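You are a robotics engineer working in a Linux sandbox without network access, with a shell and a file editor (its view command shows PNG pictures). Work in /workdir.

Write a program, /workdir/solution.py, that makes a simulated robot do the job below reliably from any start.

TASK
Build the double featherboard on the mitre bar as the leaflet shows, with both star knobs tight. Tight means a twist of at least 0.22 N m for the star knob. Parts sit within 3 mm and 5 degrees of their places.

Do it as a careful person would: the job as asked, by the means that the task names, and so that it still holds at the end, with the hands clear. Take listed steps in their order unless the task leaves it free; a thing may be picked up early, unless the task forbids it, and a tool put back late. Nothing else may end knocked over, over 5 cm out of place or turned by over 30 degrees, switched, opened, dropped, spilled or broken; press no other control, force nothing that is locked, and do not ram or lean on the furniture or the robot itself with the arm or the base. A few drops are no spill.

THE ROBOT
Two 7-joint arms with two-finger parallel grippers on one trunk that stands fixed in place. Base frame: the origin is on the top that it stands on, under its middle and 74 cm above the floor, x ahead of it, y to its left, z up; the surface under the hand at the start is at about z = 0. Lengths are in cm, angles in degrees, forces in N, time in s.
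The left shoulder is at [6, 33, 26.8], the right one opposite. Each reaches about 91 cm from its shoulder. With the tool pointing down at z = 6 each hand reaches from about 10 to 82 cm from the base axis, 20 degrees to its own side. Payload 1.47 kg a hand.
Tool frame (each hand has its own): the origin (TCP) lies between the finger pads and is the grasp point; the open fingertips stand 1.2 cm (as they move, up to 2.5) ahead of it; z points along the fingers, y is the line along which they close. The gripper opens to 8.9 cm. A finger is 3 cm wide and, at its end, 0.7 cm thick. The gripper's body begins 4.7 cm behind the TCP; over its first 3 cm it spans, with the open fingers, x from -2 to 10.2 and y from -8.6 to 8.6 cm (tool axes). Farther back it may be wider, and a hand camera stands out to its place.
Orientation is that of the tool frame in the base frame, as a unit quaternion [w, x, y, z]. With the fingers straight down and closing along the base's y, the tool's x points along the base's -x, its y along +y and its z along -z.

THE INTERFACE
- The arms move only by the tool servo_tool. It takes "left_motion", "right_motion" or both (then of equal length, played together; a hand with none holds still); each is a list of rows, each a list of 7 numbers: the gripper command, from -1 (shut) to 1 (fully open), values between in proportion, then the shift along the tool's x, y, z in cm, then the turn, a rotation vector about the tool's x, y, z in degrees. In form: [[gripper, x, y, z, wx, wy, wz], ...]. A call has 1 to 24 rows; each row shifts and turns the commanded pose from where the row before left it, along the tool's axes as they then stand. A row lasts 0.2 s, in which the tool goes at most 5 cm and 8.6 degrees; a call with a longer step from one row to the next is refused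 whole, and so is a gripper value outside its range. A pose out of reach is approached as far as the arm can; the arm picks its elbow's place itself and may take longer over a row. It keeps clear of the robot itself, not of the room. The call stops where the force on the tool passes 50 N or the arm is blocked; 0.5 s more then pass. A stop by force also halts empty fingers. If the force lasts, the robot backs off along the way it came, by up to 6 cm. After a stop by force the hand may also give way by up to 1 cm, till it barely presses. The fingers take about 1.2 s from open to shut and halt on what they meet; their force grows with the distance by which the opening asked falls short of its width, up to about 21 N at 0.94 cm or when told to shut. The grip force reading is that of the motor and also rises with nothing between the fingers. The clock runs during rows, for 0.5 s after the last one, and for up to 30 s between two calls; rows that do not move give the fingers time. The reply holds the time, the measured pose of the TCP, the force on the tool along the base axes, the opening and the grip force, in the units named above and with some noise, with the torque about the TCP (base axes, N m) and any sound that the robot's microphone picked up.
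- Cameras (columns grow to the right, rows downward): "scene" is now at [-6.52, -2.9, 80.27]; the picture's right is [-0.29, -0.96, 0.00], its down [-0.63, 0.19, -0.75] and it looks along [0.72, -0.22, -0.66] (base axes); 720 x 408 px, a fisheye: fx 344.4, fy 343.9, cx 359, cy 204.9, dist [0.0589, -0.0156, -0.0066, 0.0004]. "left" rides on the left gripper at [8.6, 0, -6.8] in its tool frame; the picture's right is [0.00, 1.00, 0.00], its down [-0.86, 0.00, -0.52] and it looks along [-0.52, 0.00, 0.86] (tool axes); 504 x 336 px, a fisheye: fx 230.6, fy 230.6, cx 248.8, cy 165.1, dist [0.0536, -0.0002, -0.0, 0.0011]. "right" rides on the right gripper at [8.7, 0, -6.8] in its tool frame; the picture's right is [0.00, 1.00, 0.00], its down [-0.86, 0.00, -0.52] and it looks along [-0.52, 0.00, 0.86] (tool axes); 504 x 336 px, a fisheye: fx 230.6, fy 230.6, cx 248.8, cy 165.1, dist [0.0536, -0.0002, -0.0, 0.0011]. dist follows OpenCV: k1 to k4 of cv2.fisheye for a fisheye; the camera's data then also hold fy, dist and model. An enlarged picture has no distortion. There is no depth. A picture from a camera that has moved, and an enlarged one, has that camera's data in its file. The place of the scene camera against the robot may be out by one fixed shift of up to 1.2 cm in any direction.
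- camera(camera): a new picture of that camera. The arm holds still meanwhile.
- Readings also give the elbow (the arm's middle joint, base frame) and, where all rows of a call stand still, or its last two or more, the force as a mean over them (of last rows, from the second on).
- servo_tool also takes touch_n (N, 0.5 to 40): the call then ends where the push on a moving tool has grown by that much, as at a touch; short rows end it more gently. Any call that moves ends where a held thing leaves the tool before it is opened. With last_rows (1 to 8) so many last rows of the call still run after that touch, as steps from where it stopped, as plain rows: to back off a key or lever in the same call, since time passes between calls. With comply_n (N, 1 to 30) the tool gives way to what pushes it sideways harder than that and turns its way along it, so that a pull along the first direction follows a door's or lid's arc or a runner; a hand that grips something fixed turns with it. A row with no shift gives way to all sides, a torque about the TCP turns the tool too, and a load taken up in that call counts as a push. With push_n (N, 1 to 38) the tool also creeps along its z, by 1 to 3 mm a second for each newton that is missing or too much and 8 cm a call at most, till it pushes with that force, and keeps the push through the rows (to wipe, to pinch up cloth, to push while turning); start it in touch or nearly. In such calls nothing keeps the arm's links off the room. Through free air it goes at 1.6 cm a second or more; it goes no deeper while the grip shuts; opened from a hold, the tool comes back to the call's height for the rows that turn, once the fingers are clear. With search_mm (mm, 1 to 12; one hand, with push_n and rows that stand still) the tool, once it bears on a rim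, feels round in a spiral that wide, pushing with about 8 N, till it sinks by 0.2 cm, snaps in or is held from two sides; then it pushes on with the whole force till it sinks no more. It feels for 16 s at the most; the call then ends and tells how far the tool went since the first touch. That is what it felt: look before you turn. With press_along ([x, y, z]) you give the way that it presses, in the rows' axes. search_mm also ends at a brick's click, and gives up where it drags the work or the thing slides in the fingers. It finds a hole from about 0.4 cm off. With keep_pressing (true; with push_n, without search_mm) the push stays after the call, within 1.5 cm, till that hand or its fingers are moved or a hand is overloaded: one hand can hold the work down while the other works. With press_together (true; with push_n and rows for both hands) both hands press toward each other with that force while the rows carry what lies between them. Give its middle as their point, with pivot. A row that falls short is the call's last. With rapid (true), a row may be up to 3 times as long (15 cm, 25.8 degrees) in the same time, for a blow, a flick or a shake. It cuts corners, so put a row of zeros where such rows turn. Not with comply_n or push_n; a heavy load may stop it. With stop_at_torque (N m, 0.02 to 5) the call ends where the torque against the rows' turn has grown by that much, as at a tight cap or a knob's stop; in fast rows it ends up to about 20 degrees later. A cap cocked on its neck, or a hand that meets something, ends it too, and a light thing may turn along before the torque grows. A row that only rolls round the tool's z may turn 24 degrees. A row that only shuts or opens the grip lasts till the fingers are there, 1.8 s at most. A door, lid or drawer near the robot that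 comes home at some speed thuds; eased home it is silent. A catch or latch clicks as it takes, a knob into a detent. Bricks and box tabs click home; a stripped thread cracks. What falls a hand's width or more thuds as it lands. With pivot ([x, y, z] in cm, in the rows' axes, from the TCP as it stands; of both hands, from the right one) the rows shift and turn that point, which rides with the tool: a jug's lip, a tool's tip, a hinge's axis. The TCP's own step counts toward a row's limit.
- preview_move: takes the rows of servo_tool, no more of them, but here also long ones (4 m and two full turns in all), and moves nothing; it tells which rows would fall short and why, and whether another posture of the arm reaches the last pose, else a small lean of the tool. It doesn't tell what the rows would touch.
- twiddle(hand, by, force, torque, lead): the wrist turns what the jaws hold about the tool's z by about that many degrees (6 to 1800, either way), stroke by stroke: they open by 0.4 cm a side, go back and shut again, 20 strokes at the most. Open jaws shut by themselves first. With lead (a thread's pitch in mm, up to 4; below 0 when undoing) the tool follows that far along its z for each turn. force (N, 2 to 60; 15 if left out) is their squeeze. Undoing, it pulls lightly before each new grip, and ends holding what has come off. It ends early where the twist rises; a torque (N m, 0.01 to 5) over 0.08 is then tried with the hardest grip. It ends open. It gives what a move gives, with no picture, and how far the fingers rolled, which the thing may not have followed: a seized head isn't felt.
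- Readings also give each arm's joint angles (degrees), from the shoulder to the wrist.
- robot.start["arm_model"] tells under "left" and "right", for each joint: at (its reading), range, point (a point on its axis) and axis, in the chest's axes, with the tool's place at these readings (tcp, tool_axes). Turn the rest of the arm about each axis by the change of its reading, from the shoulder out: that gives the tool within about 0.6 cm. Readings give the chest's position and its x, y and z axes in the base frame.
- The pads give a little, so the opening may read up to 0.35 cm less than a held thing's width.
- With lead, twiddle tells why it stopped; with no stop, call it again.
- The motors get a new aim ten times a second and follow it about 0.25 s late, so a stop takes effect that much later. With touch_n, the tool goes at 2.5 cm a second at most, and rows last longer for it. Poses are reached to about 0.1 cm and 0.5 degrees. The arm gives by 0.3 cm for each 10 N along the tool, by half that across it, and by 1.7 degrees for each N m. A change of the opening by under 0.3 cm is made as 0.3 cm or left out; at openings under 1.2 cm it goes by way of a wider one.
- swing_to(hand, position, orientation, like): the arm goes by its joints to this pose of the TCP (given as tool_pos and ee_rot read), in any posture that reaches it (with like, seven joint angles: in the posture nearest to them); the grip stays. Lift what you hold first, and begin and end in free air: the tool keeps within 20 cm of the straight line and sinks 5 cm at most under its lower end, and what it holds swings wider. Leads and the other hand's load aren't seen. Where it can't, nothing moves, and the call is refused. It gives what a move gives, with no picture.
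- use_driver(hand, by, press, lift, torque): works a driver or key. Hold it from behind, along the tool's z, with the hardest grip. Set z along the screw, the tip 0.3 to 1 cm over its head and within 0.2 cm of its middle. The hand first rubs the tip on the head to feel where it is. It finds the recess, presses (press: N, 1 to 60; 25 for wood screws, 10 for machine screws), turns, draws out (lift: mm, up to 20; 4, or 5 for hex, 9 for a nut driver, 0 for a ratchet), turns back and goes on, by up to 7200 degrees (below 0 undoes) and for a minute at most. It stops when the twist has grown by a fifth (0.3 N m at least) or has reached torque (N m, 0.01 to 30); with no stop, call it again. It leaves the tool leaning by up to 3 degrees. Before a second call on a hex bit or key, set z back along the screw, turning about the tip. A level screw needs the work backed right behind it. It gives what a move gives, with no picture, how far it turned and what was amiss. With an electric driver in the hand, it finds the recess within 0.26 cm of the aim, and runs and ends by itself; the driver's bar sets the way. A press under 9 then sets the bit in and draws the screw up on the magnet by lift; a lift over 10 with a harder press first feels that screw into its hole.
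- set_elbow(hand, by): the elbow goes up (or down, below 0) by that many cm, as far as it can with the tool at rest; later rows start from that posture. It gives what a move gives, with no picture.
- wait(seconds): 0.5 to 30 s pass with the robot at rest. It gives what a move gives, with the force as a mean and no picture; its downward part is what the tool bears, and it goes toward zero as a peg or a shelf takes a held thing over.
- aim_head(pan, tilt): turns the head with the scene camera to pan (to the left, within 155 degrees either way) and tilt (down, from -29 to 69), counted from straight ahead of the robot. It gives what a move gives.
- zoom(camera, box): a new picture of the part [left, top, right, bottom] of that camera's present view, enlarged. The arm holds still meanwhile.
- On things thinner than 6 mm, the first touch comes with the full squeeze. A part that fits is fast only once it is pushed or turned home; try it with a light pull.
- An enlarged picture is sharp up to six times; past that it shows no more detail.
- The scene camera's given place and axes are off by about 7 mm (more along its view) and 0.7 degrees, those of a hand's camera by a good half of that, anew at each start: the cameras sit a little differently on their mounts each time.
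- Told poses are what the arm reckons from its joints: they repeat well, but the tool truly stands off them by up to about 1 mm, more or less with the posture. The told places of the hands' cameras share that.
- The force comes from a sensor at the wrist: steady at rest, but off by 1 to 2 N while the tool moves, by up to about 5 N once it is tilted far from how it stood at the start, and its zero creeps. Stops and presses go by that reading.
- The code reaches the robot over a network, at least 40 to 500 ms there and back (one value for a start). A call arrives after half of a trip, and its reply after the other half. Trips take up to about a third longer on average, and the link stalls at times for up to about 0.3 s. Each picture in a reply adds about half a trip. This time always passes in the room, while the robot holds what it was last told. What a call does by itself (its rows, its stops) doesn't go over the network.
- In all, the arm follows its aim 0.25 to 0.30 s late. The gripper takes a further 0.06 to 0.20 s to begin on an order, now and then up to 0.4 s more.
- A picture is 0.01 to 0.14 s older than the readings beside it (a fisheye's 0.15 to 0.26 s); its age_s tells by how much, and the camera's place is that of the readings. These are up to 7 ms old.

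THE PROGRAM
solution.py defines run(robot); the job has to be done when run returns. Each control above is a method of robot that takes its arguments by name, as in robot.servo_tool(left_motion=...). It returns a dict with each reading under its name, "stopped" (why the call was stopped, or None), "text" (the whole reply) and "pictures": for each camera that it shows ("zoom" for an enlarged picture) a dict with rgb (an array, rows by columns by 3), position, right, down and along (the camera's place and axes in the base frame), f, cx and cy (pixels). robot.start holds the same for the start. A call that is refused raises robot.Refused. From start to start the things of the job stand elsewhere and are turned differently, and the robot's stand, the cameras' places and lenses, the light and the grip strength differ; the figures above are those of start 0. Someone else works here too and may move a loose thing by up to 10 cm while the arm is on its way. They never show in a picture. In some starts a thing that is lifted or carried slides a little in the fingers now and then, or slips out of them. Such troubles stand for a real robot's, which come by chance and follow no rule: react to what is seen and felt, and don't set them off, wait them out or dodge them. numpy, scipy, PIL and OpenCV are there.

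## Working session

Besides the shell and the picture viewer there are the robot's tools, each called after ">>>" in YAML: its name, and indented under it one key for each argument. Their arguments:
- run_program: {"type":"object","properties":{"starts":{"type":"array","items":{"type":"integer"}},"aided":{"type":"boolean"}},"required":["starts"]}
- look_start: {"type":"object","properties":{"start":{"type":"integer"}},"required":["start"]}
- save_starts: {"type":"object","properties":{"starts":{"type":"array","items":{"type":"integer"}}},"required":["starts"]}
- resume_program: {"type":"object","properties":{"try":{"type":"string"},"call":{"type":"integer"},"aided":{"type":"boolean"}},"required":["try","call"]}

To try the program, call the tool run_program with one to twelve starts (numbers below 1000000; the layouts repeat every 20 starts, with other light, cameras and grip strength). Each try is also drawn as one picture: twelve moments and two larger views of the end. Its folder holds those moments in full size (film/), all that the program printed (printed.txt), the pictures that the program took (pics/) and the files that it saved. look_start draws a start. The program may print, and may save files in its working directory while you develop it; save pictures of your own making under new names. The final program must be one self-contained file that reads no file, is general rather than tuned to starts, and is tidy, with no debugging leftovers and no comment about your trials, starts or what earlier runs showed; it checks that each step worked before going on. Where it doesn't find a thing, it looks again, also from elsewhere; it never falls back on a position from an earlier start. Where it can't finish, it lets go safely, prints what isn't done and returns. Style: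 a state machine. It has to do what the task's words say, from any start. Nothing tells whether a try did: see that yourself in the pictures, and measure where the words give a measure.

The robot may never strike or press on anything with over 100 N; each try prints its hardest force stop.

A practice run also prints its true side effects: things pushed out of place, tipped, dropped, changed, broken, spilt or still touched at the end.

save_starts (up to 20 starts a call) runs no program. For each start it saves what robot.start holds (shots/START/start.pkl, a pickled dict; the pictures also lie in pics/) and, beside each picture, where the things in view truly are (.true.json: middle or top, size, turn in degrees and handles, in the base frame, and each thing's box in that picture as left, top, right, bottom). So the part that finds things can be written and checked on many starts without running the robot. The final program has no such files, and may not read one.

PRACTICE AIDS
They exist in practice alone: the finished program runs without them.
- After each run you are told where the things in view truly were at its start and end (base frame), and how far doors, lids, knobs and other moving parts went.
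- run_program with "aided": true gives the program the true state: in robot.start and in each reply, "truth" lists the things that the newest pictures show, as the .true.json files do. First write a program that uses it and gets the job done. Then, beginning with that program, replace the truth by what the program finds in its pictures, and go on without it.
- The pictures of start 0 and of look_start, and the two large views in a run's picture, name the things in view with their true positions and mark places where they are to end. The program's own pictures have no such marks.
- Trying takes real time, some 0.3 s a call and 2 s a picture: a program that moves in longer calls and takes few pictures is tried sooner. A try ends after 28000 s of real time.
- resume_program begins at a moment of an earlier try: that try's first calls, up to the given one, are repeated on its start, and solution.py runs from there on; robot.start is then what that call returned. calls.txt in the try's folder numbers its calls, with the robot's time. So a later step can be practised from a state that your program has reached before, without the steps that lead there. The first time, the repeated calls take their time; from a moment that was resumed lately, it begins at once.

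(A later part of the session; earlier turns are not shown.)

```bash
cd /workdir && cat src/3_vision.py
```

```text
# ---------------------------------------------------------------- seeing

def sample(image, uv):
    """The image at the pixel positions uv, of shape (rows, columns, 2); zero outside."""
    return cv2.remap(image, uv.astype(np.float32), None, cv2.INTER_LINEAR)


def edge_field(image, blur, floor):
    """Per pixel, the edge's doubled angle as a vector whose length nears 1 on a clear edge."""
    smooth = cv2.GaussianBlur(image, (0, 0), blur)
    gx = cv2.Sobel(smooth, cv2.CV_32F, 1, 0, scale=0.125)
    gy = cv2.Sobel(smooth, cv2.CV_32F, 0, 1, scale=0.125)
    energy = (gx * gx + gy * gy).sum(2)
    noise = max(floor ** 2, 4.0 * float(np.percentile(energy[::3, ::3], 35)))
    return np.dstack([(gx * gx - gy * gy).sum(2), (2 * gx * gy).sum(2)]) / (energy + noise)[..., None]


def doubled(directions):
    """The doubled angle of the normals of plane directions, as in edge_field."""
    x, y = np.moveaxis(unit(directions), -1, 0)
    return np.stack([y * y - x * x, -2 * x * y], -1)


class View:
    """A picture and the camera that took it; mount corrects the camera's told pose."""

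    def __init__(self, picture, mount=np.eye(4)):
        self.picture = picture
        self.told = frame(np.array([picture[k] for k in ("right", "down", "along")]).T,
                          picture["position"])
        self.pose = self.told @ mount
        self.fields = {}

    @cached_property
    def image(self):
        return np.log(self.picture["rgb"].astype(np.float32) + 15.0)

    @cached_property
    def smooth(self):
        return cv2.GaussianBlur(self.image, (0, 0), 0.9)

    def field(self, place, slack):
        """The edge field, blurred so that it forgives a miss of about slack at that place."""
        blur = max(1.3, round(2 * slack * float(self.scale(place[:3, 3]))) / 2)
        if blur not in self.fields:
            self.fields[blur] = edge_field(self.image, blur, 0.0104 / blur)
        return self.fields[blur]

    def pixels(self, local):
        """Where points, given in the camera's axes, show in the picture."""
        p = self.picture
        if "dist" in p:
            radius = np.maximum(np.hypot(local[..., 0], local[..., 1]), 1e-9)
            angle = np.minimum(np.arctan2(radius, local[..., 2]), 1.5)
            scale = angle * np.polyval([*p["dist"][::-1], 1.0], angle ** 2) / radius
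        else:
            scale = 1.0 / np.maximum(local[..., 2], 1e-3)
        return local[..., :2] * scale[..., None] * (p["f"], p.get("fy", p["f"])) + (p["cx"], p["cy"])

    def project(self, points):
        return self.pixels(apply(inverse(self.pose), points))

    def inside(self, uv, margin=3.0):
        size = np.array(self.picture["rgb"].shape[1::-1])
        return np.all((uv >= margin) & (uv <= size - 1 - margin), axis=-1)

    def scale(self, points):
        """Pixels per cm at these points."""
        return self.picture["f"] / np.linalg.norm(points - self.pose[:3, 3], axis=-1)

    def edges(self, kind, place):
        """A part's edges from here: points of the part, their pixels and their directions."""
        edges = kind.edges(apply(inverse(place), self.pose[:3, 3]))
        uv = self.project(apply(place, edges[:, :3]))
        along = self.project(apply(place, edges[:, :3] + 0.01 * edges[:, 3:])) - uv
        return edges[:, :3], uv, unit(along)


def outline_match(view, kind, place):
    """How well the picture's edges run along those of a part at this place, up to 1."""
    _, uv, along = view.edges(kind, place)
    seen = max(view.inside(uv).sum(), 0.7 * len(uv))
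    return float((sample(view.field(place, 0.04), uv[None])[0] * doubled(along)).sum() / seen)


def tint_match(view, kind, place):
    """How far a part's face stands out from its surround in its own colour, about 1 if clearly."""
    tints = []
    for points in (kind.face, kind.surround):
        uv = view.project(apply(place, points))
        uv = uv[view.inside(uv)]
        if len(uv) < 5:
            return 0.0
        tints.append(np.median(sample(view.smooth, uv[None])[0] @ kind.tint))
    return float(tints[0] - tints[1])


def nearest_edges(view, kind, place, reach):
    """Pairs the part's edges with the picture's within reach: points, pixels, normals, weights."""
    points, uv, along = view.edges(kind, place)
    scale = view.scale(apply(place, points))
    normal = along[:, ::-1] * (1, -1)
    span = max(2.5, reach * float(scale.mean()))
    offsets = np.arange(-np.ceil(span) - 1, np.ceil(span) + 1.25, 0.5)
    line = uv[:, None] + offsets[:, None] * normal[:, None]
    profile = sum(sample(view.smooth, line + side * along[:, None]) for side in (-1.5, 0.0, 1.5))
    slope = np.linalg.norm(profile[:, 2:] - profile[:, :-2], axis=2) / 3
    before, middle, after = slope[:, :-2], slope[:, 1:-1], slope[:, 2:]
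    offsets = offsets[2:-2]
    merit = np.sqrt(middle) * np.exp(-1.5 * (offsets / span) ** 2)
    merit *= (middle >= before) & (middle > after)
    best = np.arange(len(uv)), merit.argmax(1)
    bend = np.minimum(before[best] - 2 * middle[best] + after[best], -1e-9)
    found = offsets[best[1]] + 0.25 * np.clip((before[best] - after[best]) / bend, -1, 1)
    uv = uv + found[:, None] * normal
    weight = np.clip((sample(view.field(place, 0), uv[None])[0] * doubled(along)).sum(1), 0, 1) ** 2
    keep = view.inside(uv, span + 2) & (merit[best] > 0) & (weight > 0.05)
    return points[keep], uv[keep], (normal / scale[:, None])[keep], weight[keep]


def fit(views, kind, start, spread, reaches=(0.3, 0.15, 0.08, 0.05), mount_spread=(0,) * 6):
    """Fits a part's pose to the edges in the views.

    spread tells how far the pose may differ from start in each of its six ways (see
    nudged), mount_spread the same for the camera on its mount. Returns both corrections
    applied: the pose, and the mount's change.
    """
    spreads = np.array([*spread, *mount_spread], float)
    free = spreads > 0

    def poses(values):
        step = np.zeros(12)
        step[free] = values * spreads[free]
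        return nudged(start, step[:6]), pose(step[6:9], step[9:])

    def misses(values, pairs):
        place, change = poses(values)
        return np.concatenate([
            ((view.pixels(apply(inverse(camera @ change) @ place, points)) - uv) * normal).sum(1)
            for view, camera, (points, uv, normal, _) in zip(views, cameras, pairs)])

    cameras = [view.pose for view in views]
    values = np.zeros(free.sum())
    for reach in reaches:
        for _ in range(2):
            pairs = [nearest_edges(view, kind, poses(values)[0], reach) for view in views]
            weight = np.concatenate([pair[3] * 60 / max(len(pair[3]), 60) for pair in pairs])
            for _ in range(3):
                miss = misses(values, pairs)
                slopes = np.column_stack([(misses(values + 1e-3 * way, pairs) - miss) / 1e-3
                                          for way in np.eye(len(values))])
                trust = weight / (1 + (3 * miss / reach) ** 2) ** 2 / (0.4 * reach) ** 2
                values = values - np.linalg.solve(
                    (slopes.T * trust) @ slopes + np.eye(len(values)),
                    (slopes.T * trust) @ miss + values)
            for view, camera in zip(views, cameras):
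                view.pose = camera @ poses(values)[1]
    return poses(values)


def spot(view, kind, z, box, least=0.4):
    """Likely poses of a part that lies level at height z within box (x0, y0, x1, y1)."""
    cell = 0.14 if kind.long else 0.1
    half = int((kind.radius + 1.2) / cell)
    xs = np.arange(box[0] - half * cell, box[2] + (half + 1) * cell, cell)
    ys = np.arange(box[1] - half * cell, box[3] + (half + 1) * cell, cell)
    top = kind.face[0, 2]
    plane = np.stack([*np.meshgrid(xs, ys), np.full((len(ys), len(xs)), z + top)], -1)
    uv = view.project(plane)
    seen = cv2.erode(view.inside(uv).astype(np.uint8), np.ones((7, 7), np.uint8)) > 0
    if seen.sum() < 100:
        return []
    shrink = float(np.median(view.scale(plane[seen]))) * cell
    flat = sample(cv2.GaussianBlur(view.image, (0, 0), max(0.3, 0.4 * shrink)), uv)
    flat[~seen] = flat[seen].mean(0)
    edges = edge_field(flat, 1.0, 0.02) * seen[..., None]
    tint = flat @ np.array(kind.tint, np.float32)
    rim = kind.top[np.abs(kind.top[:, 2] - top) < 0.2]

    def stamp(points, values, turn):
        patch = np.zeros((2 * half + 1, 2 * half + 1, np.shape(values)[-1]), np.float32)
        column, row = (np.round(apply(turn, points)[:, :2] / cell).astype(int) + half).T
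        np.add.at(patch, (row, column), np.asarray(values) / len(points))
        return patch

    best = np.full((len(ys) - 2 * half, len(xs) - 2 * half), -9.0, np.float32)
    best_yaw = np.zeros_like(best)
    for yaw in np.arange(0, max(kind.period, 1), min(10.0, 20.0 / kind.radius)):
        turn = level(0, 0, 0, yaw)
        lines = stamp(rim[:, :3], doubled(apply(turn, rim[:, 3:])[:, :2]), turn)
        contrast = stamp(kind.face, [1.0], turn) - stamp(kind.surround, [1.0], turn)
        score = cv2.matchTemplate(edges, lines, cv2.TM_CCORR)
        score += 0.5 * np.clip(cv2.matchTemplate(tint, contrast, cv2.TM_CCORR), -0.6, 0.6)
        better = score > best
        best[better], best_yaw[better] = score[better], yaw
    places = []
    while len(places) < 4 and best.max() > least:
        row, column = np.unravel_index(best.argmax(), best.shape)
        places.append(level(xs[column + half], ys[row + half], z, best_yaw[row, column]))
        cv2.circle(best, (int(column), int(row)), int(1.2 / cell), -9.0, -1)
    return places


def box_round(place, margin):
    x, y = place[:2, 3]
    return x - margin, y - margin, x + margin, y + margin


def box_corners(box):
    return np.array([(x, y, BOARD_TOP + 1.0) for x in box[::2] for y in box[1::2]])


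@dataclass(eq=False)
class Sighting:
    kind: Kind
    place: np.ndarray
    match: float
    tint: float = 0.0

    @property
    def middle(self):
        return apply(self.place, self.kind.middle)

    @property
    def flat(self):
        return tilt_of(self.place) < 1

    @property
    def merit(self):
        return self.match + 0.5 * min(self.tint, 1.0) + 0.1 * (self.flat and not self.kind.long)

    def agrees_with(self, other):
        return (self.kind is other.kind and np.linalg.norm(self.middle - other.middle) < 0.6
                and abs(tilt_of(self.place) - tilt_of(other.place)) < 10)


def seem_apart(view, one, other):
    """How far apart two parts show in a view, in cm."""
    middles = np.array([one.middle, other.middle])
    return float(np.linalg.norm(np.diff(view.project(middles), axis=0)) / view.scale(middles).mean())


def sightings(view, kind, box, heights, slack=0.1):
    """The parts of a kind that lie in box at one of the heights, the best first.

    slack is how far their height may seem to be off in this view.
    """
    found = []
    for z in heights:
        for place in spot(view, kind, z, box):
            tint = tint_match(view, kind, place)
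            if tint > 0.15:
                spread = (0.5, 0.5, slack, 0, 0, 3.0 if kind.period else 0)
                place = fit([view], kind, place, spread, (0.3, 0.15, 0.08))[0]
                found.append(Sighting(kind, place, outline_match(view, kind, place), tint))
    return sorted((one for one in found if one.match > 0.55), key=lambda one: -one.merit)


def aligned(view, kind, place, reach):
    """The part shifted level, by up to about reach, to where its edges match best."""
    middle = apply(place, kind.middle)
    ray, scale = middle - view.pose[:3, 3], float(view.scale(middle))
    steps = np.linspace(-reach, reach, 25)
    shifts = np.stack(np.meshgrid(steps, steps), -1).reshape(-1, 2)
    _, uv, along = view.edges(kind, place)
    some = slice(None, None, max(1, len(uv) // 100))
    field = sample(view.field(place, max(reach / 17, 0.03)), uv[some] + scale * shifts[:, None])
    scores = (field * doubled(along[some])).sum(2).mean(1)
    across = view.pose[:3, :2] @ shifts[scores.argmax()]
    return Sighting(kind, shifted(place, across - ray * across[2] / ray[2]), scores.max())


def strays(view, kind, box, height, floor_under):
    """Like sightings, but for parts that have fallen to about that height and may lie tilted."""
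    found = []
    eye = view.pose[:3, 3]
    for lead in spot(view, kind, height, box, least=0.3):
        tint = tint_match(view, kind, lead)
        if tint < 0.4 and height == BOARD_TOP:
            continue
        ray = apply(lead, kind.middle + kind.height / 2 * UP) - eye
        guesses = []
        for turn in resting_turns(kind, lead) if tint > 0.4 else [level(0, 0, 0, yaw_of(lead))]:
            z = min(floor_under(eye + ray), height) + apply(turn, kind.middle)[2] - kind.lowest(turn)
            middle = eye + ray * (z - eye[2]) / ray[2]
            guesses.append(aligned(view, kind, shifted(turn, middle - apply(turn, kind.middle)), 1.2))
        for guess in sorted(guesses, key=lambda guess: -guess.match)[:6]:
            place = resting_place([view], kind, guess.place)
            found.append(Sighting(kind, place, outline_match(view, kind, place), tint))
    return [one for one in found if one.match > (0.55 if one.flat and one.tint > 0.4 else 0.7)]


def resting_turns(kind, lead):
    """The ways in which a fallen part may be turned; a long one about as lead shows it."""
    if kind.long:
        return [level(0, 0, 0, yaw_of(lead)) @ pose(turn=(pitch, roll, 0))
                for pitch in (-24, -16, -8, 0, 8, 16, 24) for roll in (-30, -15, 0, 15, 30)]
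    return [level(0, 0, 0, yaw) @ pose(turn=(0, tilt, 0)) for tilt in kind.tilts
            for yaw in np.arange(0, 360 if tilt % 180 else max(kind.period, 1), 15)]


def distinct(view, found):
    """The best of each group of sightings that show the same thing."""
    best = []
    for one in sorted(found, key=lambda one: -one.merit):
        if all(seem_apart(view, one, other) > min(one.kind.radius, other.kind.radius, 4.0)
               for other in best):
            best.append(one)
    return best


def likeliest(found, place):
    """Of the sightings that are about as good as the best, the one nearest to place."""
    best = max(one.merit for one in found)
    return min((one for one in found if one.merit > best - 0.15), key=lambda one: apart(one.place, place))


def zoom_box(lens, camera, points):
    """The part of a camera's wide view that holds the points; lens is any such view."""
    uv = lens.pixels(apply(inverse(camera), points))
    size = np.array(lens.picture["rgb"].shape[1::-1])
    low = np.clip(uv.min(0), 0, size - 30)
    high = np.clip(uv.max(0), low + 30, size)
    return [int(value) for value in (*low, *high)]


def mount_from(views, bars):
    """The camera mount's correction and the bar's pose that agree best with single-view fits."""
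    def poses(values):
        return pose(values[:3], values[3:6]), level(*values[6:8], BOARD_TOP, values[8])

    def misses(values):
        mount, bar = poses(values)
        return np.concatenate([0.05 * values[:6]] + [
            (apply(inverse(view.told @ mount) @ bar, BAR.hull[::8])
             - apply(inverse(view.pose) @ seen, BAR.hull[::8])).ravel()
            for view, seen in zip(views, bars)])

    start = [0] * 6 + [*bars[0][:2, 3], yaw_of(bars[0])]
    return poses(least_squares(misses, start, loss="soft_l1", f_scale=0.05).x)


def resting_heights(kind):
    return {BOARD_TOP + kind.rests[0], *FLOORS}


def resting_place(views, kind, guess):
    """A loose part's pose from two views; level and at its usual height if it is nearly so."""
    spin = 2.0 if kind.period else 0
    sway = 1.0 if tilt_of(guess) < 1 else 4.0
    free = fit(views, kind, guess, (0.3, 0.3, 0.3, sway, sway, max(spin, sway - 1)))[0]
    rest = min(resting_heights(kind), key=lambda z: abs(z - free[2, 3]))
    if tilt_of(free) > (1.5 if kind.long else 10) or abs(free[2, 3] - rest) > 0.35:
        return free
    flat = level(*free[:2, 3], rest, yaw_of(free))
    return fit(views, kind, flat, (0.2, 0.2, 0, 0, 0, spin), (0.1, 0.05))[0]


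def close_place(far, near, part):
    """Where a part lies that was sighted in the far view, which tells its height and tilt poorly."""
    kind, eye = part.kind, far.pose[:3, 3]
    turn = level(0, 0, 0, yaw_of(part.place))
    guesses = [part]
    for z in resting_heights(kind):
        middle = eye + (part.middle - eye) * (z + kind.middle[2] - eye[2]) / (part.middle[2] - eye[2])
        guess = Sighting(kind, shifted(turn, middle - apply(turn, kind.middle)), 0.0)
        if abs(middle[2] - part.middle[2]) < 2.0 and not guess.agrees_with(part):
            guesses.append(guess)
    places = [resting_place([far, near], kind, guess.place) for guess in guesses]
    return max((Sighting(kind, place, outline_match(near, kind, place)) for place in places),
               key=lambda one: one.merit)


def fitted_place(view, kind, place):
    """How a part shows that should be at this place on the stack; a knob may be turned and higher."""
    if kind is KNOB:
        guesses = [aligned(view, kind, place @ level(0, 0, z, yaw), 0.25)
                   for z in (0, 0.25, 0.5, 0.75) for yaw in range(0, 60, 5)]
        place = max(guesses, key=lambda guess: guess.match).place
    place = fit([view], kind, place, (0.08, 0.08, 0.05, 0, 0, 2 if kind.period else 0), (0.15, 0.08, 0.05))[0]
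    return Sighting(kind, place, outline_match(view, kind, place))


def held_place(view, kind, grip, way, slack):
    """Where a part sits in the fingers, though it may have swung from grip or slid along way.

    All poses are in the tool's frame here. One view does not tell depth well, so the part
    may have shifted along the tool's x by about slack only.
    """
    edges = kind.edges(apply(inverse(grip), view.pose[:3, 3]))
    edges = edges[::max(1, len(edges) // 150)]
    field = view.field(grip, 0.03)
    slides = np.outer(sorted(np.arange(-2.0, 2.01, 0.04), key=abs), way)
    to_camera = inverse(view.pose)
    guesses = []
    for swing in (0, -2, 2, -4, 4, -7, 7, -10, 10, -14, 14, -20, 20, -28, 28):
        swung = turned_about(apply(grip, kind.middle), (0, swing, 0)) @ grip
        local = apply(to_camera, apply(swung, edges[:, :3])[None] + slides[:, None])
        uv = view.pixels(local)
        along = view.pixels(local + 0.01 * edges[:, 3:] @ (to_camera @ swung)[:3, :3].T) - uv
        score = (sample(field, uv) * doubled(along)).sum(2).mean(1)
        guesses.append((score.max(), shifted(swung, slides[score.argmax()])))
    starts = [grip] + [start for _, start in sorted(guesses, key=lambda guess: -guess[0])[:3]]
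    spread = (slack, 0.1, 0.1, 1.0, 1.0, 1.0 if kind.period else 0)
    places = [fit([view], kind, start, spread, (0.12, 0.07, 0.04))[0] for start in starts]
    matches = [outline_match(view, kind, place) for place in places]
    best = 0 if matches[0] > max(matches) - 0.06 else int(np.argmax(matches))
    return Sighting(kind, places[best], matches[best])
```

>>> run_program:
  starts: [6300,6303,6305,6308,6309,6310,6311,6314,6316,6317]

```text
start 6300: the program ran to its end; ended at 840 s after 381 calls; force stops 0; side effects: none; picture: runs/037_start6300/film.png
truly, at the start (base frame, cm): walnut comb middle [41.7, 26.3, 2.8], turned -86.0 degrees; maple comb middle [41.7, -22.8, 2.8], turned -93.0 degrees; clamp strap middle [40.5, 2.0, 3.2], turned -90.0 degrees; spacer middle [31.5, 22.0, 3.1], turned -90.0 degrees; thick washer middle [25.0, 22.0, 3.3], turned -90.0 degrees; spacer middle [31.5, 28.0, 3.1], turned -90.0 degrees; thick washer middle [25.0, 28.0, 3.3], turned -90.0 degrees; star knob middle [29.5, -18.0, 3.4], turned -90.0 degrees; star knob middle [29.5, -25.5, 3.4], turned -90.0 degrees; mitre bar middle [28.5, 2.0, 6.1], turned -90.0 degrees; featherboard kit board middle [34.5, 2.0, 1.8], turned -90.0 degrees; featherboard leaflet middle [63.6, 7.9, 13.3], turned -88.0 degrees
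truly, at the end (base frame, cm): walnut comb middle [29.6, 1.3, 3.7], turned -90.0 degrees; maple comb middle [29.6, 1.3, 7.5], turned -90.0 degrees; clamp strap middle [28.4, 2.0, 8.7], turned -90.0 degrees; spacer middle [28.4, -2.5, 5.6], turned -90.0 degrees; thick washer middle [28.4, -2.5, 9.2], turned -89.0 degrees; spacer middle [28.3, 6.5, 5.6], turned -90.0 degrees; thick washer middle [28.3, 6.5, 9.2], turned -111.0 degrees; star knob middle [28.4, 6.5, 10.8], turned 109.0 degrees; star knob middle [28.5, -2.5, 10.8], turned 103.0 degrees; mitre bar middle [28.4, 2.0, 6.1], turned -90.0 degrees; featherboard kit board middle [34.5, 2.0, 1.8], turned -90.0 degrees; featherboard leaflet middle [63.6, 7.9, 13.3], turned -88.0 degrees
walnut comb fitted
spacer fitted
spacer fitted
maple comb fitted
clamp strap fitted
thick washer fitted
thick washer fitted
star knob fitted
star knob fitted
the featherboard is built

start 6303: the program ran to its end; ended at 898 s after 389 calls; force stops 0; side effects: none; picture: runs/037_start6303/film.png
truly, at the start (base frame, cm): walnut comb middle [41.8, 31.3, 2.8], turned -86.0 degrees; maple comb middle [41.7, -17.9, 2.8], turned -93.0 degrees; clamp strap middle [40.5, 7.0, 3.2], turned -90.0 degrees; spacer middle [31.5, 27.0, 3.1], turned -90.0 degrees; thick washer middle [25.0, 27.0, 3.3], turned -90.0 degrees; spacer middle [31.5, 33.0, 3.1], turned -90.0 degrees; thick washer middle [25.0, 33.0, 3.3], turned -90.0 degrees; star knob middle [29.5, -13.0, 3.4], turned -90.0 degrees; star knob middle [29.5, -20.5, 3.4], turned -90.0 degrees; featherboard leaflet middle [62.8, 8.5, 13.3], turned -90.0 degrees; featherboard kit board middle [34.5, 7.0, 1.8], turned -90.0 degrees; mitre bar middle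 [28.5, 7.0, 6.1], turned -90.0 degrees
truly, at the end (base frame, cm): walnut comb middle [29.7, 6.2, 3.7], turned -89.0 degrees; maple comb middle [29.6, 6.2, 7.5], turned -89.0 degrees; clamp strap middle [28.4, 7.0, 8.7], turned -89.0 degrees; spacer middle [28.5, 2.5, 5.6], turned -89.0 degrees; thick washer middle [28.6, 2.4, 9.2], turned -110.0 degrees; spacer middle [28.4, 11.5, 5.6], turned -90.0 degrees; thick washer middle [28.4, 11.4, 9.2], turned -68.0 degrees; star knob middle [28.4, 11.4, 10.8], turned 107.0 degrees; star knob middle [28.6, 2.4, 10.8], turned 103.0 degrees; mitre bar middle [28.5, 6.9, 6.1], turned -89.0 degrees; featherboard kit board middle [34.5, 7.0, 1.8], turned -90.0 degrees; featherboard leaflet middle [62.8, 8.5, 13.3], turned -90.0 degrees
walnut comb fitted
spacer fitted
spacer fitted
maple comb fitted
clamp strap fitted
thick washer fitted
thick washer fitted
star knob fitted
star knob fitted
the featherboard is built

start 6305: the program ran to its end; ended at 887 s after 407 calls; force stops 0; side effects: none; picture: runs/037_start6305/film.png
truly, at the start (base frame, cm): walnut comb middle [41.7, 26.3, 2.8], turned -86.0 degrees; maple comb middle [41.7, -22.8, 2.8], turned -93.0 degrees; clamp strap middle [40.5, 2.0, 3.2], turned -90.0 degrees; spacer middle [31.5, 22.0, 3.1], turned -90.0 degrees; thick washer middle [25.0, 22.0, 3.3], turned -90.0 degrees; spacer middle [31.5, 28.0, 3.1], turned -90.0 degrees; thick washer middle [25.0, 28.0, 3.3], turned -90.0 degrees; star knob middle [29.5, -18.0, 3.4], turned -90.0 degrees; star knob middle [29.5, -25.5, 3.4], turned -90.0 degrees; featherboard leaflet middle [63.5, 0.5, 13.3], turned -92.0 degrees; featherboard kit board middle [34.5, 2.0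, 1.8], turned -90.0 degrees; mitre bar middle [28.5, 2.0, 6.1], turned -90.0 degrees
truly, at the end (base frame, cm): walnut comb middle [29.6, 1.2, 3.7], turned -90.0 degrees; maple comb middle [29.6, 1.2, 7.5], turned -90.0 degrees; clamp strap middle [28.4, 2.0, 8.7], turned -90.0 degrees; spacer middle [28.4, -2.6, 5.6], turned -90.0 degrees; thick washer middle [28.5, -2.6, 9.2], turned -88.0 degrees; spacer middle [28.4, 6.5, 5.6], turned -90.0 degrees; thick washer middle [28.3, 6.5, 9.2], turned -113.0 degrees; star knob middle [28.4, 6.4, 10.8], turned 105.0 degrees; star knob middle [28.5, -2.6, 10.8], turned 101.0 degrees; mitre bar middle [28.4, 1.9, 6.1], turned -90.0 degrees; featherboard kit board middle [34.5, 2.0, 1.8], turned -90.0 degrees; featherboard leaflet middle [63.5, 0.5, 13.3], turned -92.0 degrees
walnut comb fitted
spacer fitted
spacer fitted
maple comb fitted
the clamp strap slipped in the fingers or out of them
clamp strap fitted
thick washer fitted
thick washer fitted
star knob fitted
star knob fitted
the featherboard is built

start 6308: the program ran to its end; ended at 949 s after 376 calls; force stops 0; side effects: none; picture: runs/037_start6308/film.png
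truly, at the start (base frame, cm): walnut comb middle [41.7, 16.3, 2.8], turned -86.0 degrees; maple comb middle [41.7, -32.8, 2.8], turned -93.0 degrees; clamp strap middle [40.5, -8.0, 3.2], turned -90.0 degrees; spacer middle [31.5, 12.0, 3.1], turned -90.0 degrees; thick washer middle [25.0, 12.0, 3.3], turned -90.0 degrees; spacer middle [31.5, 18.0, 3.1], turned -90.0 degrees; thick washer middle [25.0, 18.0, 3.3], turned -90.0 degrees; star knob middle [29.5, -28.0, 3.4], turned -90.0 degrees; star knob middle [29.5, -35.5, 3.4], turned -90.0 degrees; featherboard kit board middle [34.5, -8.0, 1.8], turned -90.0 degrees; mitre bar middle [28.5, -8.0, 6.1], turned -90.0 degrees; featherboard leaflet middle [63.1, -6.7, 13.3], turned -86.0 degrees
truly, at the end (base frame, cm): walnut comb middle [29.6, -8.7, 3.7], turned -89.0 degrees; maple comb middle [29.7, -8.8, 7.5], turned -89.0 degrees; clamp strap middle [28.4, -7.9, 8.7], turned -89.0 degrees; spacer middle [28.5, -12.5, 5.6], turned -89.0 degrees; thick washer middle [28.6, -12.4, 9.2], turned -89.0 degrees; spacer middle [28.4, -3.5, 5.6], turned -89.0 degrees; thick washer middle [28.4, -3.5, 9.2], turned -90.0 degrees; star knob middle [28.4, -3.4, 10.8], turned 107.0 degrees; star knob middle [28.6, -12.4, 10.8], turned 103.0 degrees; mitre bar middle [28.5, -7.9, 6.1], turned -89.0 degrees; featherboard kit board middle [34.5, -8.0, 1.8], turned -90.0 degrees; featherboard leaflet middle [63.1, -6.7, 13.3], turned -86.0 degrees
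walnut comb fitted
spacer fitted
spacer fitted
maple comb fitted
clamp strap fitted
thick washer fitted
thick washer fitted
star knob fitted
star knob fitted
the featherboard is built

start 6309: the program ran to its end; ended at 829 s after 380 calls; force stops 0; side effects: none; picture: runs/037_start6309/film.png
truly, at the start (base frame, cm): walnut comb middle [41.7, 21.3, 2.8], turned -86.0 degrees; maple comb middle [41.7, -27.8, 2.8], turned -93.0 degrees; clamp strap middle [40.5, -3.0, 3.2], turned -90.0 degrees; spacer middle [31.5, 17.0, 3.1], turned -90.0 degrees; thick washer middle [25.0, 17.0, 3.3], turned -90.0 degrees; spacer middle [31.5, 23.0, 3.1], turned -90.0 degrees; thick washer middle [25.0, 23.0, 3.3], turned -90.0 degrees; star knob middle [29.5, -23.0, 3.4], turned -90.0 degrees; star knob middle [29.5, -30.5, 3.4], turned -90.0 degrees; featherboard leaflet middle [63.6, -2.5, 13.3], turned -89.0 degrees; featherboard kit board middle [34.5, -3.0, 1.8], turned -90.0 degrees; mitre bar middle [28.5, -3.0, 6.1], turned -90.0 degrees
truly, at the end (base frame, cm): walnut comb middle [29.7, -3.8, 3.7], turned -89.0 degrees; maple comb middle [29.6, -3.8, 7.5], turned -89.0 degrees; clamp strap middle [28.4, -3.0, 8.7], turned -89.0 degrees; spacer middle [28.6, -7.5, 5.6], turned -89.0 degrees; thick washer middle [28.6, -7.6, 9.2], turned -89.0 degrees; spacer middle [28.4, 1.5, 5.6], turned -89.0 degrees; thick washer middle [28.4, 1.5, 9.2], turned -89.0 degrees; star knob middle [28.4, 1.5, 10.8], turned 106.0 degrees; star knob middle [28.6, -7.5, 10.8], turned 104.0 degrees; mitre bar middle [28.5, -3.0, 6.1], turned -89.0 degrees; featherboard kit board middle [34.5, -3.0, 1.8], turned -90.0 degrees; featherboard leaflet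 middle [63.6, -2.5, 13.3], turned -89.0 degrees
walnut comb fitted
spacer fitted
spacer fitted
maple comb fitted
clamp strap fitted
thick washer fitted
thick washer fitted
star knob fitted
star knob fitted
the featherboard is built

start 6310: the program ran to its end; ended at 1015 s after 402 calls; force stops 0; side effects: none; picture: runs/037_start6310/film.png
truly, at the start (base frame, cm): walnut comb middle [41.7, 21.3, 2.8], turned -86.0 degrees; maple comb middle [41.7, -27.8, 2.8], turned -93.0 degrees; clamp strap middle [40.5, -3.0, 3.2], turned -90.0 degrees; spacer middle [31.5, 17.0, 3.1], turned -90.0 degrees; thick washer middle [25.0, 17.0, 3.3], turned -90.0 degrees; spacer middle [31.5, 23.0, 3.1], turned -90.0 degrees; thick washer middle [25.0, 23.0, 3.3], turned -90.0 degrees; star knob middle [29.5, -23.0, 3.4], turned -90.0 degrees; star knob middle [29.5, -30.5, 3.4], turned -90.0 degrees; mitre bar middle [28.5, -3.0, 6.1], turned -90.0 degrees; featherboard kit board middle [34.5, -3.0, 1.8], turned -90.0 degrees; featherboard leaflet middle [64.2, -2.8, 13.3], turned -90.0 degrees
truly, at the end (base frame, cm): walnut comb middle [29.7, -3.8, 3.7], turned -90.0 degrees; maple comb middle [29.6, -3.8, 7.5], turned -89.0 degrees; clamp strap middle [28.4, -3.0, 8.7], turned -89.0 degrees; spacer middle [28.5, -7.5, 5.6], turned -89.0 degrees; thick washer middle [28.5, -7.5, 9.2], turned -90.0 degrees; spacer middle [28.4, 1.5, 5.6], turned -89.0 degrees; thick washer middle [28.3, 1.5, 9.2], turned -89.0 degrees; star knob middle [28.4, 1.5, 10.8], turned 108.0 degrees; star knob middle [28.5, -7.5, 10.8], turned 44.0 degrees; mitre bar middle [28.5, -3.0, 6.1], turned -90.0 degrees; featherboard kit board middle [34.5,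 -3.0, 1.8], turned -90.0 degrees; featherboard leaflet middle [64.2, -2.8, 13.3], turned -90.0 degrees
walnut comb fitted
spacer fitted
spacer fitted
maple comb fitted
clamp strap fitted
thick washer fitted
thick washer fitted
star knob fitted
the star knob does not lie as it seemed
the star knob has moved
star knob fitted
the featherboard is built

start 6311: the program ran to its end; ended at 834 s after 377 calls; force stops 0; side effects: none; picture: runs/037_start6311/film.png
truly, at the start (base frame, cm): walnut comb middle [41.7, 21.3, 2.8], turned -86.0 degrees; maple comb middle [41.7, -27.8, 2.8], turned -93.0 degrees; clamp strap middle [40.5, -3.0, 3.2], turned -90.0 degrees; spacer middle [31.5, 17.0, 3.1], turned -90.0 degrees; thick washer middle [25.0, 17.0, 3.3], turned -90.0 degrees; spacer middle [31.5, 23.0, 3.1], turned -90.0 degrees; thick washer middle [25.0, 23.0, 3.3], turned -90.0 degrees; star knob middle [29.5, -23.0, 3.4], turned -90.0 degrees; star knob middle [29.5, -30.5, 3.4], turned -90.0 degrees; mitre bar middle [28.5, -3.0, 6.1], turned -90.0 degrees; featherboard kit board middle [34.5, -3.0, 1.8], turned -90.0 degrees; featherboard leaflet middle [63.3, -0.6, 13.3], turned -91.0 degrees
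truly, at the end (base frame, cm): walnut comb middle [29.7, -3.8, 3.7], turned -89.0 degrees; maple comb middle [29.7, -3.8, 7.5], turned -89.0 degrees; clamp strap middle [28.4, -3.0, 8.7], turned -89.0 degrees; spacer middle [28.6, -7.6, 5.6], turned -89.0 degrees; thick washer middle [28.6, -7.5, 9.2], turned -89.0 degrees; spacer middle [28.4, 1.5, 5.6], turned -89.0 degrees; thick washer middle [28.4, 1.4, 9.2], turned -90.0 degrees; star knob middle [28.4, 1.5, 10.8], turned 106.0 degrees; star knob middle [28.6, -7.5, 10.8], turned 104.0 degrees; mitre bar middle [28.5, -3.0, 6.1], turned -89.0 degrees; featherboard kit board middle [34.5, -3.0, 1.8], turned -90.0 degrees; featherboard leaflet middle [63.3, -0.6, 13.3], turned -91.0 degrees
walnut comb fitted
spacer fitted
spacer fitted
maple comb fitted
clamp strap fitted
thick washer fitted
thick washer fitted
star knob fitted
star knob fitted
the featherboard is built

start 6314: the program ran to its end; ended at 834 s after 376 calls; force stops 0; side effects: none; picture: runs/037_start6314/film.png
truly, at the start (base frame, cm): walnut comb middle [41.7, 11.3, 2.8], turned -86.0 degrees; maple comb middle [41.7, -37.8, 2.8], turned -93.0 degrees; clamp strap middle [40.5, -13.0, 3.2], turned -90.0 degrees; spacer middle [31.5, 7.0, 3.1], turned -90.0 degrees; thick washer middle [25.0, 7.0, 3.3], turned -90.0 degrees; spacer middle [31.5, 13.0, 3.1], turned -90.0 degrees; thick washer middle [25.0, 13.0, 3.3], turned -90.0 degrees; star knob middle [29.5, -33.0, 3.4], turned -90.0 degrees; star knob middle [29.5, -40.5, 3.4], turned -90.0 degrees; featherboard kit board middle [34.5, -13.0, 1.8], turned -90.0 degrees; mitre bar middle [28.5, -13.0, 6.1], turned -90.0 degrees; featherboard leaflet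 middle [63.4, -14.9, 13.3], turned -92.0 degrees
truly, at the end (base frame, cm): walnut comb middle [29.7, -13.7, 3.7], turned -89.0 degrees; maple comb middle [29.7, -13.8, 7.5], turned -89.0 degrees; clamp strap middle [28.4, -13.0, 8.7], turned -89.0 degrees; spacer middle [28.5, -17.4, 5.6], turned -87.0 degrees; thick washer middle [28.6, -17.5, 9.2], turned -96.0 degrees; spacer middle [28.4, -8.5, 5.6], turned -87.0 degrees; thick washer middle [28.4, -8.5, 9.2], turned -75.0 degrees; star knob middle [28.4, -8.5, 10.8], turned 106.0 degrees; star knob middle [28.6, -17.5, 10.8], turned 103.0 degrees; mitre bar middle [28.5, -13.0, 6.1], turned -89.0 degrees; featherboard kit board middle [34.5, -13.0, 1.8], turned -90.0 degrees; featherboard leaflet middle [63.4, -14.9, 13.3], turned -92.0 degrees
walnut comb fitted
spacer fitted
spacer fitted
maple comb fitted
clamp strap fitted
thick washer fitted
thick washer fitted
star knob fitted
star knob fitted
the featherboard is built

start 6316: the program ran to its end; ended at 916 s after 376 calls; force stops 0; side effects: none; picture: runs/037_start6316/film.png
truly, at the start (base frame, cm): walnut comb middle [41.8, 16.3, 2.8], turned -86.0 degrees; maple comb middle [41.7, -32.9, 2.8], turned -93.0 degrees; clamp strap middle [40.5, -8.0, 3.2], turned -90.0 degrees; spacer middle [31.5, 12.0, 3.1], turned -90.0 degrees; thick washer middle [25.0, 12.0, 3.3], turned -90.0 degrees; spacer middle [31.5, 18.0, 3.1], turned -90.0 degrees; thick washer middle [25.0, 18.0, 3.3], turned -90.0 degrees; star knob middle [29.5, -28.0, 3.4], turned -90.0 degrees; star knob middle [29.5, -35.5, 3.4], turned -90.0 degrees; mitre bar middle [28.5, -8.0, 6.1], turned -90.0 degrees; featherboard kit board middle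 [34.5, -8.0, 1.8], turned -90.0 degrees; featherboard leaflet middle [63.1, -10.7, 13.3], turned -92.0 degrees
truly, at the end (base frame, cm): walnut comb middle [29.7, -8.6, 3.7], turned -89.0 degrees; maple comb middle [29.7, -8.7, 7.5], turned -89.0 degrees; clamp strap middle [28.4, -7.9, 8.7], turned -89.0 degrees; spacer middle [28.5, -12.4, 5.6], turned -90.0 degrees; thick washer middle [28.5, -12.4, 9.2], turned -91.0 degrees; spacer middle [28.4, -3.4, 5.6], turned -90.0 degrees; thick washer middle [28.4, -3.4, 9.2], turned -91.0 degrees; star knob middle [28.5, -3.4, 10.8], turned 105.0 degrees; star knob middle [28.6, -12.4, 10.8], turned 103.0 degrees; mitre bar middle [28.5, -7.9, 6.1], turned -89.0 degrees; featherboard kit board middle [34.5, -8.0, 1.8], turned -90.0 degrees; featherboard leaflet middle [63.1, -10.7, 13.3], turned -92.0 degrees
walnut comb fitted
spacer fitted
spacer fitted
maple comb fitted
clamp strap fitted
thick washer fitted
thick washer fitted
star knob fitted
star knob fitted
the featherboard is built

start 6317: the program ran to its end; ended at 1117 s after 535 calls; force stops 0; side effects: none; picture: runs/037_start6317/film.png
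truly, at the start (base frame, cm): walnut comb middle [41.7, 21.3, 2.8], turned -86.0 degrees; maple comb middle [41.7, -27.8, 2.8], turned -93.0 degrees; clamp strap middle [40.5, -3.0, 3.2], turned -90.0 degrees; spacer middle [31.5, 17.0, 3.1], turned -90.0 degrees; thick washer middle [25.0, 17.0, 3.3], turned -90.0 degrees; spacer middle [31.5, 23.0, 3.1], turned -90.0 degrees; thick washer middle [25.0, 23.0, 3.3], turned -90.0 degrees; star knob middle [29.5, -23.0, 3.4], turned -90.0 degrees; star knob middle [29.5, -30.5, 3.4], turned -90.0 degrees; mitre bar middle [28.5, -3.0, 6.1], turned -90.0 degrees; featherboard kit board middle [34.5, -3.0, 1.8], turned -90.0 degrees; featherboard leaflet middle [64.1, -9.7, 13.3], turned -90.0 degrees
truly, at the end (base frame, cm): walnut comb middle [29.7, -3.9, 3.7], turned -89.0 degrees; maple comb middle [29.7, -3.8, 7.5], turned -89.0 degrees; clamp strap middle [28.4, -3.0, 8.7], turned -89.0 degrees; spacer middle [28.5, -7.5, 5.6], turned -90.0 degrees; thick washer middle [28.6, -7.5, 9.2], turned -89.0 degrees; spacer middle [28.4, 1.5, 5.6], turned -89.0 degrees; thick washer middle [28.4, 1.5, 9.2], turned -86.0 degrees; star knob middle [28.4, 1.4, 10.8], turned 106.0 degrees; star knob middle [28.6, -7.6, 10.8], turned -87.0 degrees; mitre bar middle [28.5, -3.1, 6.1], turned -89.0 degrees; featherboard kit board middle [34.5, -3.0, 1.8], turned -90.0 degrees; featherboard leaflet middle [64.1, -9.7, 13.3], turned -90.0 degrees
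walnut comb fitted
spacer fitted
spacer fitted
the maple comb does not go onto the studs
maple comb fitted
clamp strap fitted
thick washer fitted
thick washer fitted
star knob fitted
star knob fitted
the featherboard is built
```

```bash
cd /workdir && ls runs/037_start6317 runs/037_start6317/pics | head -30; wc -l runs/037_start6317/calls.txt; sed -n 175,330p runs/037_start6317/calls.txt | cut -c1-170
```

```text
runs/037_start6317:
calls.txt
film
film.png
pics
printed.txt
solution.py

runs/037_start6317/pics:
000_left.json
000_left.png
000_right.json
000_right.png
000_scene.json
000_scene.png
002_scene.json
002_scene.png
003_zoom.json
003_zoom.png
008_zoom.json
008_zoom.png
012_zoom.json
012_zoom.png
016_zoom.json
016_zoom.png
020_zoom.json
020_zoom.png
024_zoom.json
024_zoom.png
028_zoom.json
535 runs/037_start6317/calls.txt
175 301.2 s servo_tool
176 304.1 s servo_tool
177 305.4 s servo_tool
178 306.5 s servo_tool
179 306.6 s zoom
180 307.9 s servo_tool
181 310.7 s servo_tool
182 312.0 s servo_tool
183 313.1 s servo_tool
184 313.2 s zoom
185 314.3 s servo_tool
186 317.4 s servo_tool
187 318.7 s servo_tool
188 319.8 s servo_tool
189 319.9 s zoom
190 321.2 s servo_tool
191 324.3 s servo_tool
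192 325.6 s servo_tool
193 326.7 s servo_tool
194 326.8 s zoom
195 328.1 s servo_tool
196 331.0 s servo_tool
197 332.3 s servo_tool
198 333.4 s servo_tool
199 333.5 s zoom
200 334.8 s servo_tool
201 337.8 s servo_tool
202 339.1 s servo_tool
203 340.2 s servo_tool
204 340.3 s zoom
205 341.6 s servo_tool
206 344.5 s servo_tool
207 345.8 s servo_tool
208 346.9 s servo_tool
209 347.0 s zoom
210 348.3 s servo_tool
211 351.0 s servo_tool
212 352.3 s servo_tool
213 353.8 s servo_tool
214 355.5 s servo_tool
215 357.7 s servo_tool
216 358.8 s servo_tool
217 361.1 s swing_to
218 363.6 s servo_tool
219 367.2 s servo_tool
220 368.5 s servo_tool
221 369.4 s servo_tool
222 372.1 s servo_tool
223 373.3 s servo_tool
224 374.8 s servo_tool
225 374.9 s zoom
226 377.4 s servo_tool
227 378.5 s servo_tool
228 382.2 s servo_tool
229 383.2 s servo_tool
230 383.4 s zoom
231 384.7 s servo_tool
232 387.1 s servo_tool
233 389.2 s servo_tool
234 389.3 s zoom
235 390.8 s servo_tool
236 392.7 s servo_tool
237 395.4 s servo_tool
238 396.5 s servo_tool
239 396.6 s zoom
240 397.7 s servo_tool
241 400.3 s servo_tool
242 401.6 s servo_tool
243 402.7 s servo_tool
244 402.8 s zoom
245 403.9 s servo_tool
246 406.9 s servo_tool
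247 408.1 s servo_tool
248 409.2 s servo_tool
249 409.4 s zoom
250 410.5 s servo_tool
251 413.6 s servo_tool
252 414.9 s servo_tool
253 416.0 s servo_tool
254 416.1 s zoom
255 417.4 s servo_tool
256 420.7 s servo_tool
257 422.4 s servo_tool
258 424.9 s servo_tool
259 426.2 s servo_tool
260 427.1 s servo_tool
261 429.0 s servo_tool
262 430.2 s servo_tool
263 431.1 s servo_tool
264 432.2 s servo_tool
265 432.4 s zoom
266 432.6 s zoom
267 434.0 s servo_tool
268 437.6 s swing_to
269 438.7 s servo_tool
270 438.9 s zoom
271 440.4 s servo_tool
272 442.1 s servo_tool
273 443.4 s servo_tool
274 446.9 s servo_tool
275 447.9 s servo_tool
276 448.1 s zoom
277 449.4 s servo_tool
278 451.9 s servo_tool
279 453.4 s servo_tool
280 453.5 s zoom
281 455.0 s servo_tool
282 456.7 s servo_tool
283 458.6 s servo_tool
284 459.7 s servo_tool
285 459.8 s zoom
286 460.9 s servo_tool
287 464.1 s servo_tool
288 465.6 s servo_tool
289 466.7 s servo_tool
290 466.8 s zoom
291 467.9 s servo_tool
292 471.1 s servo_tool
293 472.6 s servo_tool
294 473.7 s servo_tool
295 473.9 s zoom
296 475.1 s servo_tool
297 478.6 s servo_tool
298 480.1 s servo_tool
299 481.1 s servo_tool
300 481.3 s zoom
301 482.6 s servo_tool
302 485.8 s servo_tool
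303 487.3 s servo_tool
304 488.4 s servo_tool
305 488.5 s zoom
306 489.8 s servo_tool
307 493.1 s servo_tool
308 494.0 s servo_tool
309 497.0 s servo_tool
310 498.3 s servo_tool
311 499.2 s servo_tool
312 500.9 s servo_tool
313 502.8 s servo_tool
314 503.6 s servo_tool
315 504.7 s servo_tool
316 504.9 s zoom
317 505.1 s zoom
318 506.3 s servo_tool
319 510.5 s swing_to
320 511.6 s servo_tool
321 512.6 s servo_tool
322 512.8 s zoom
323 514.1 s servo_tool
324 516.9 s swing_to
325 518.8 s swing_to
326 519.9 s servo_tool
327 521.0 s servo_tool
328 521.1 s zoom
329 522.9 s servo_tool
330 524.7 s swing_to
```

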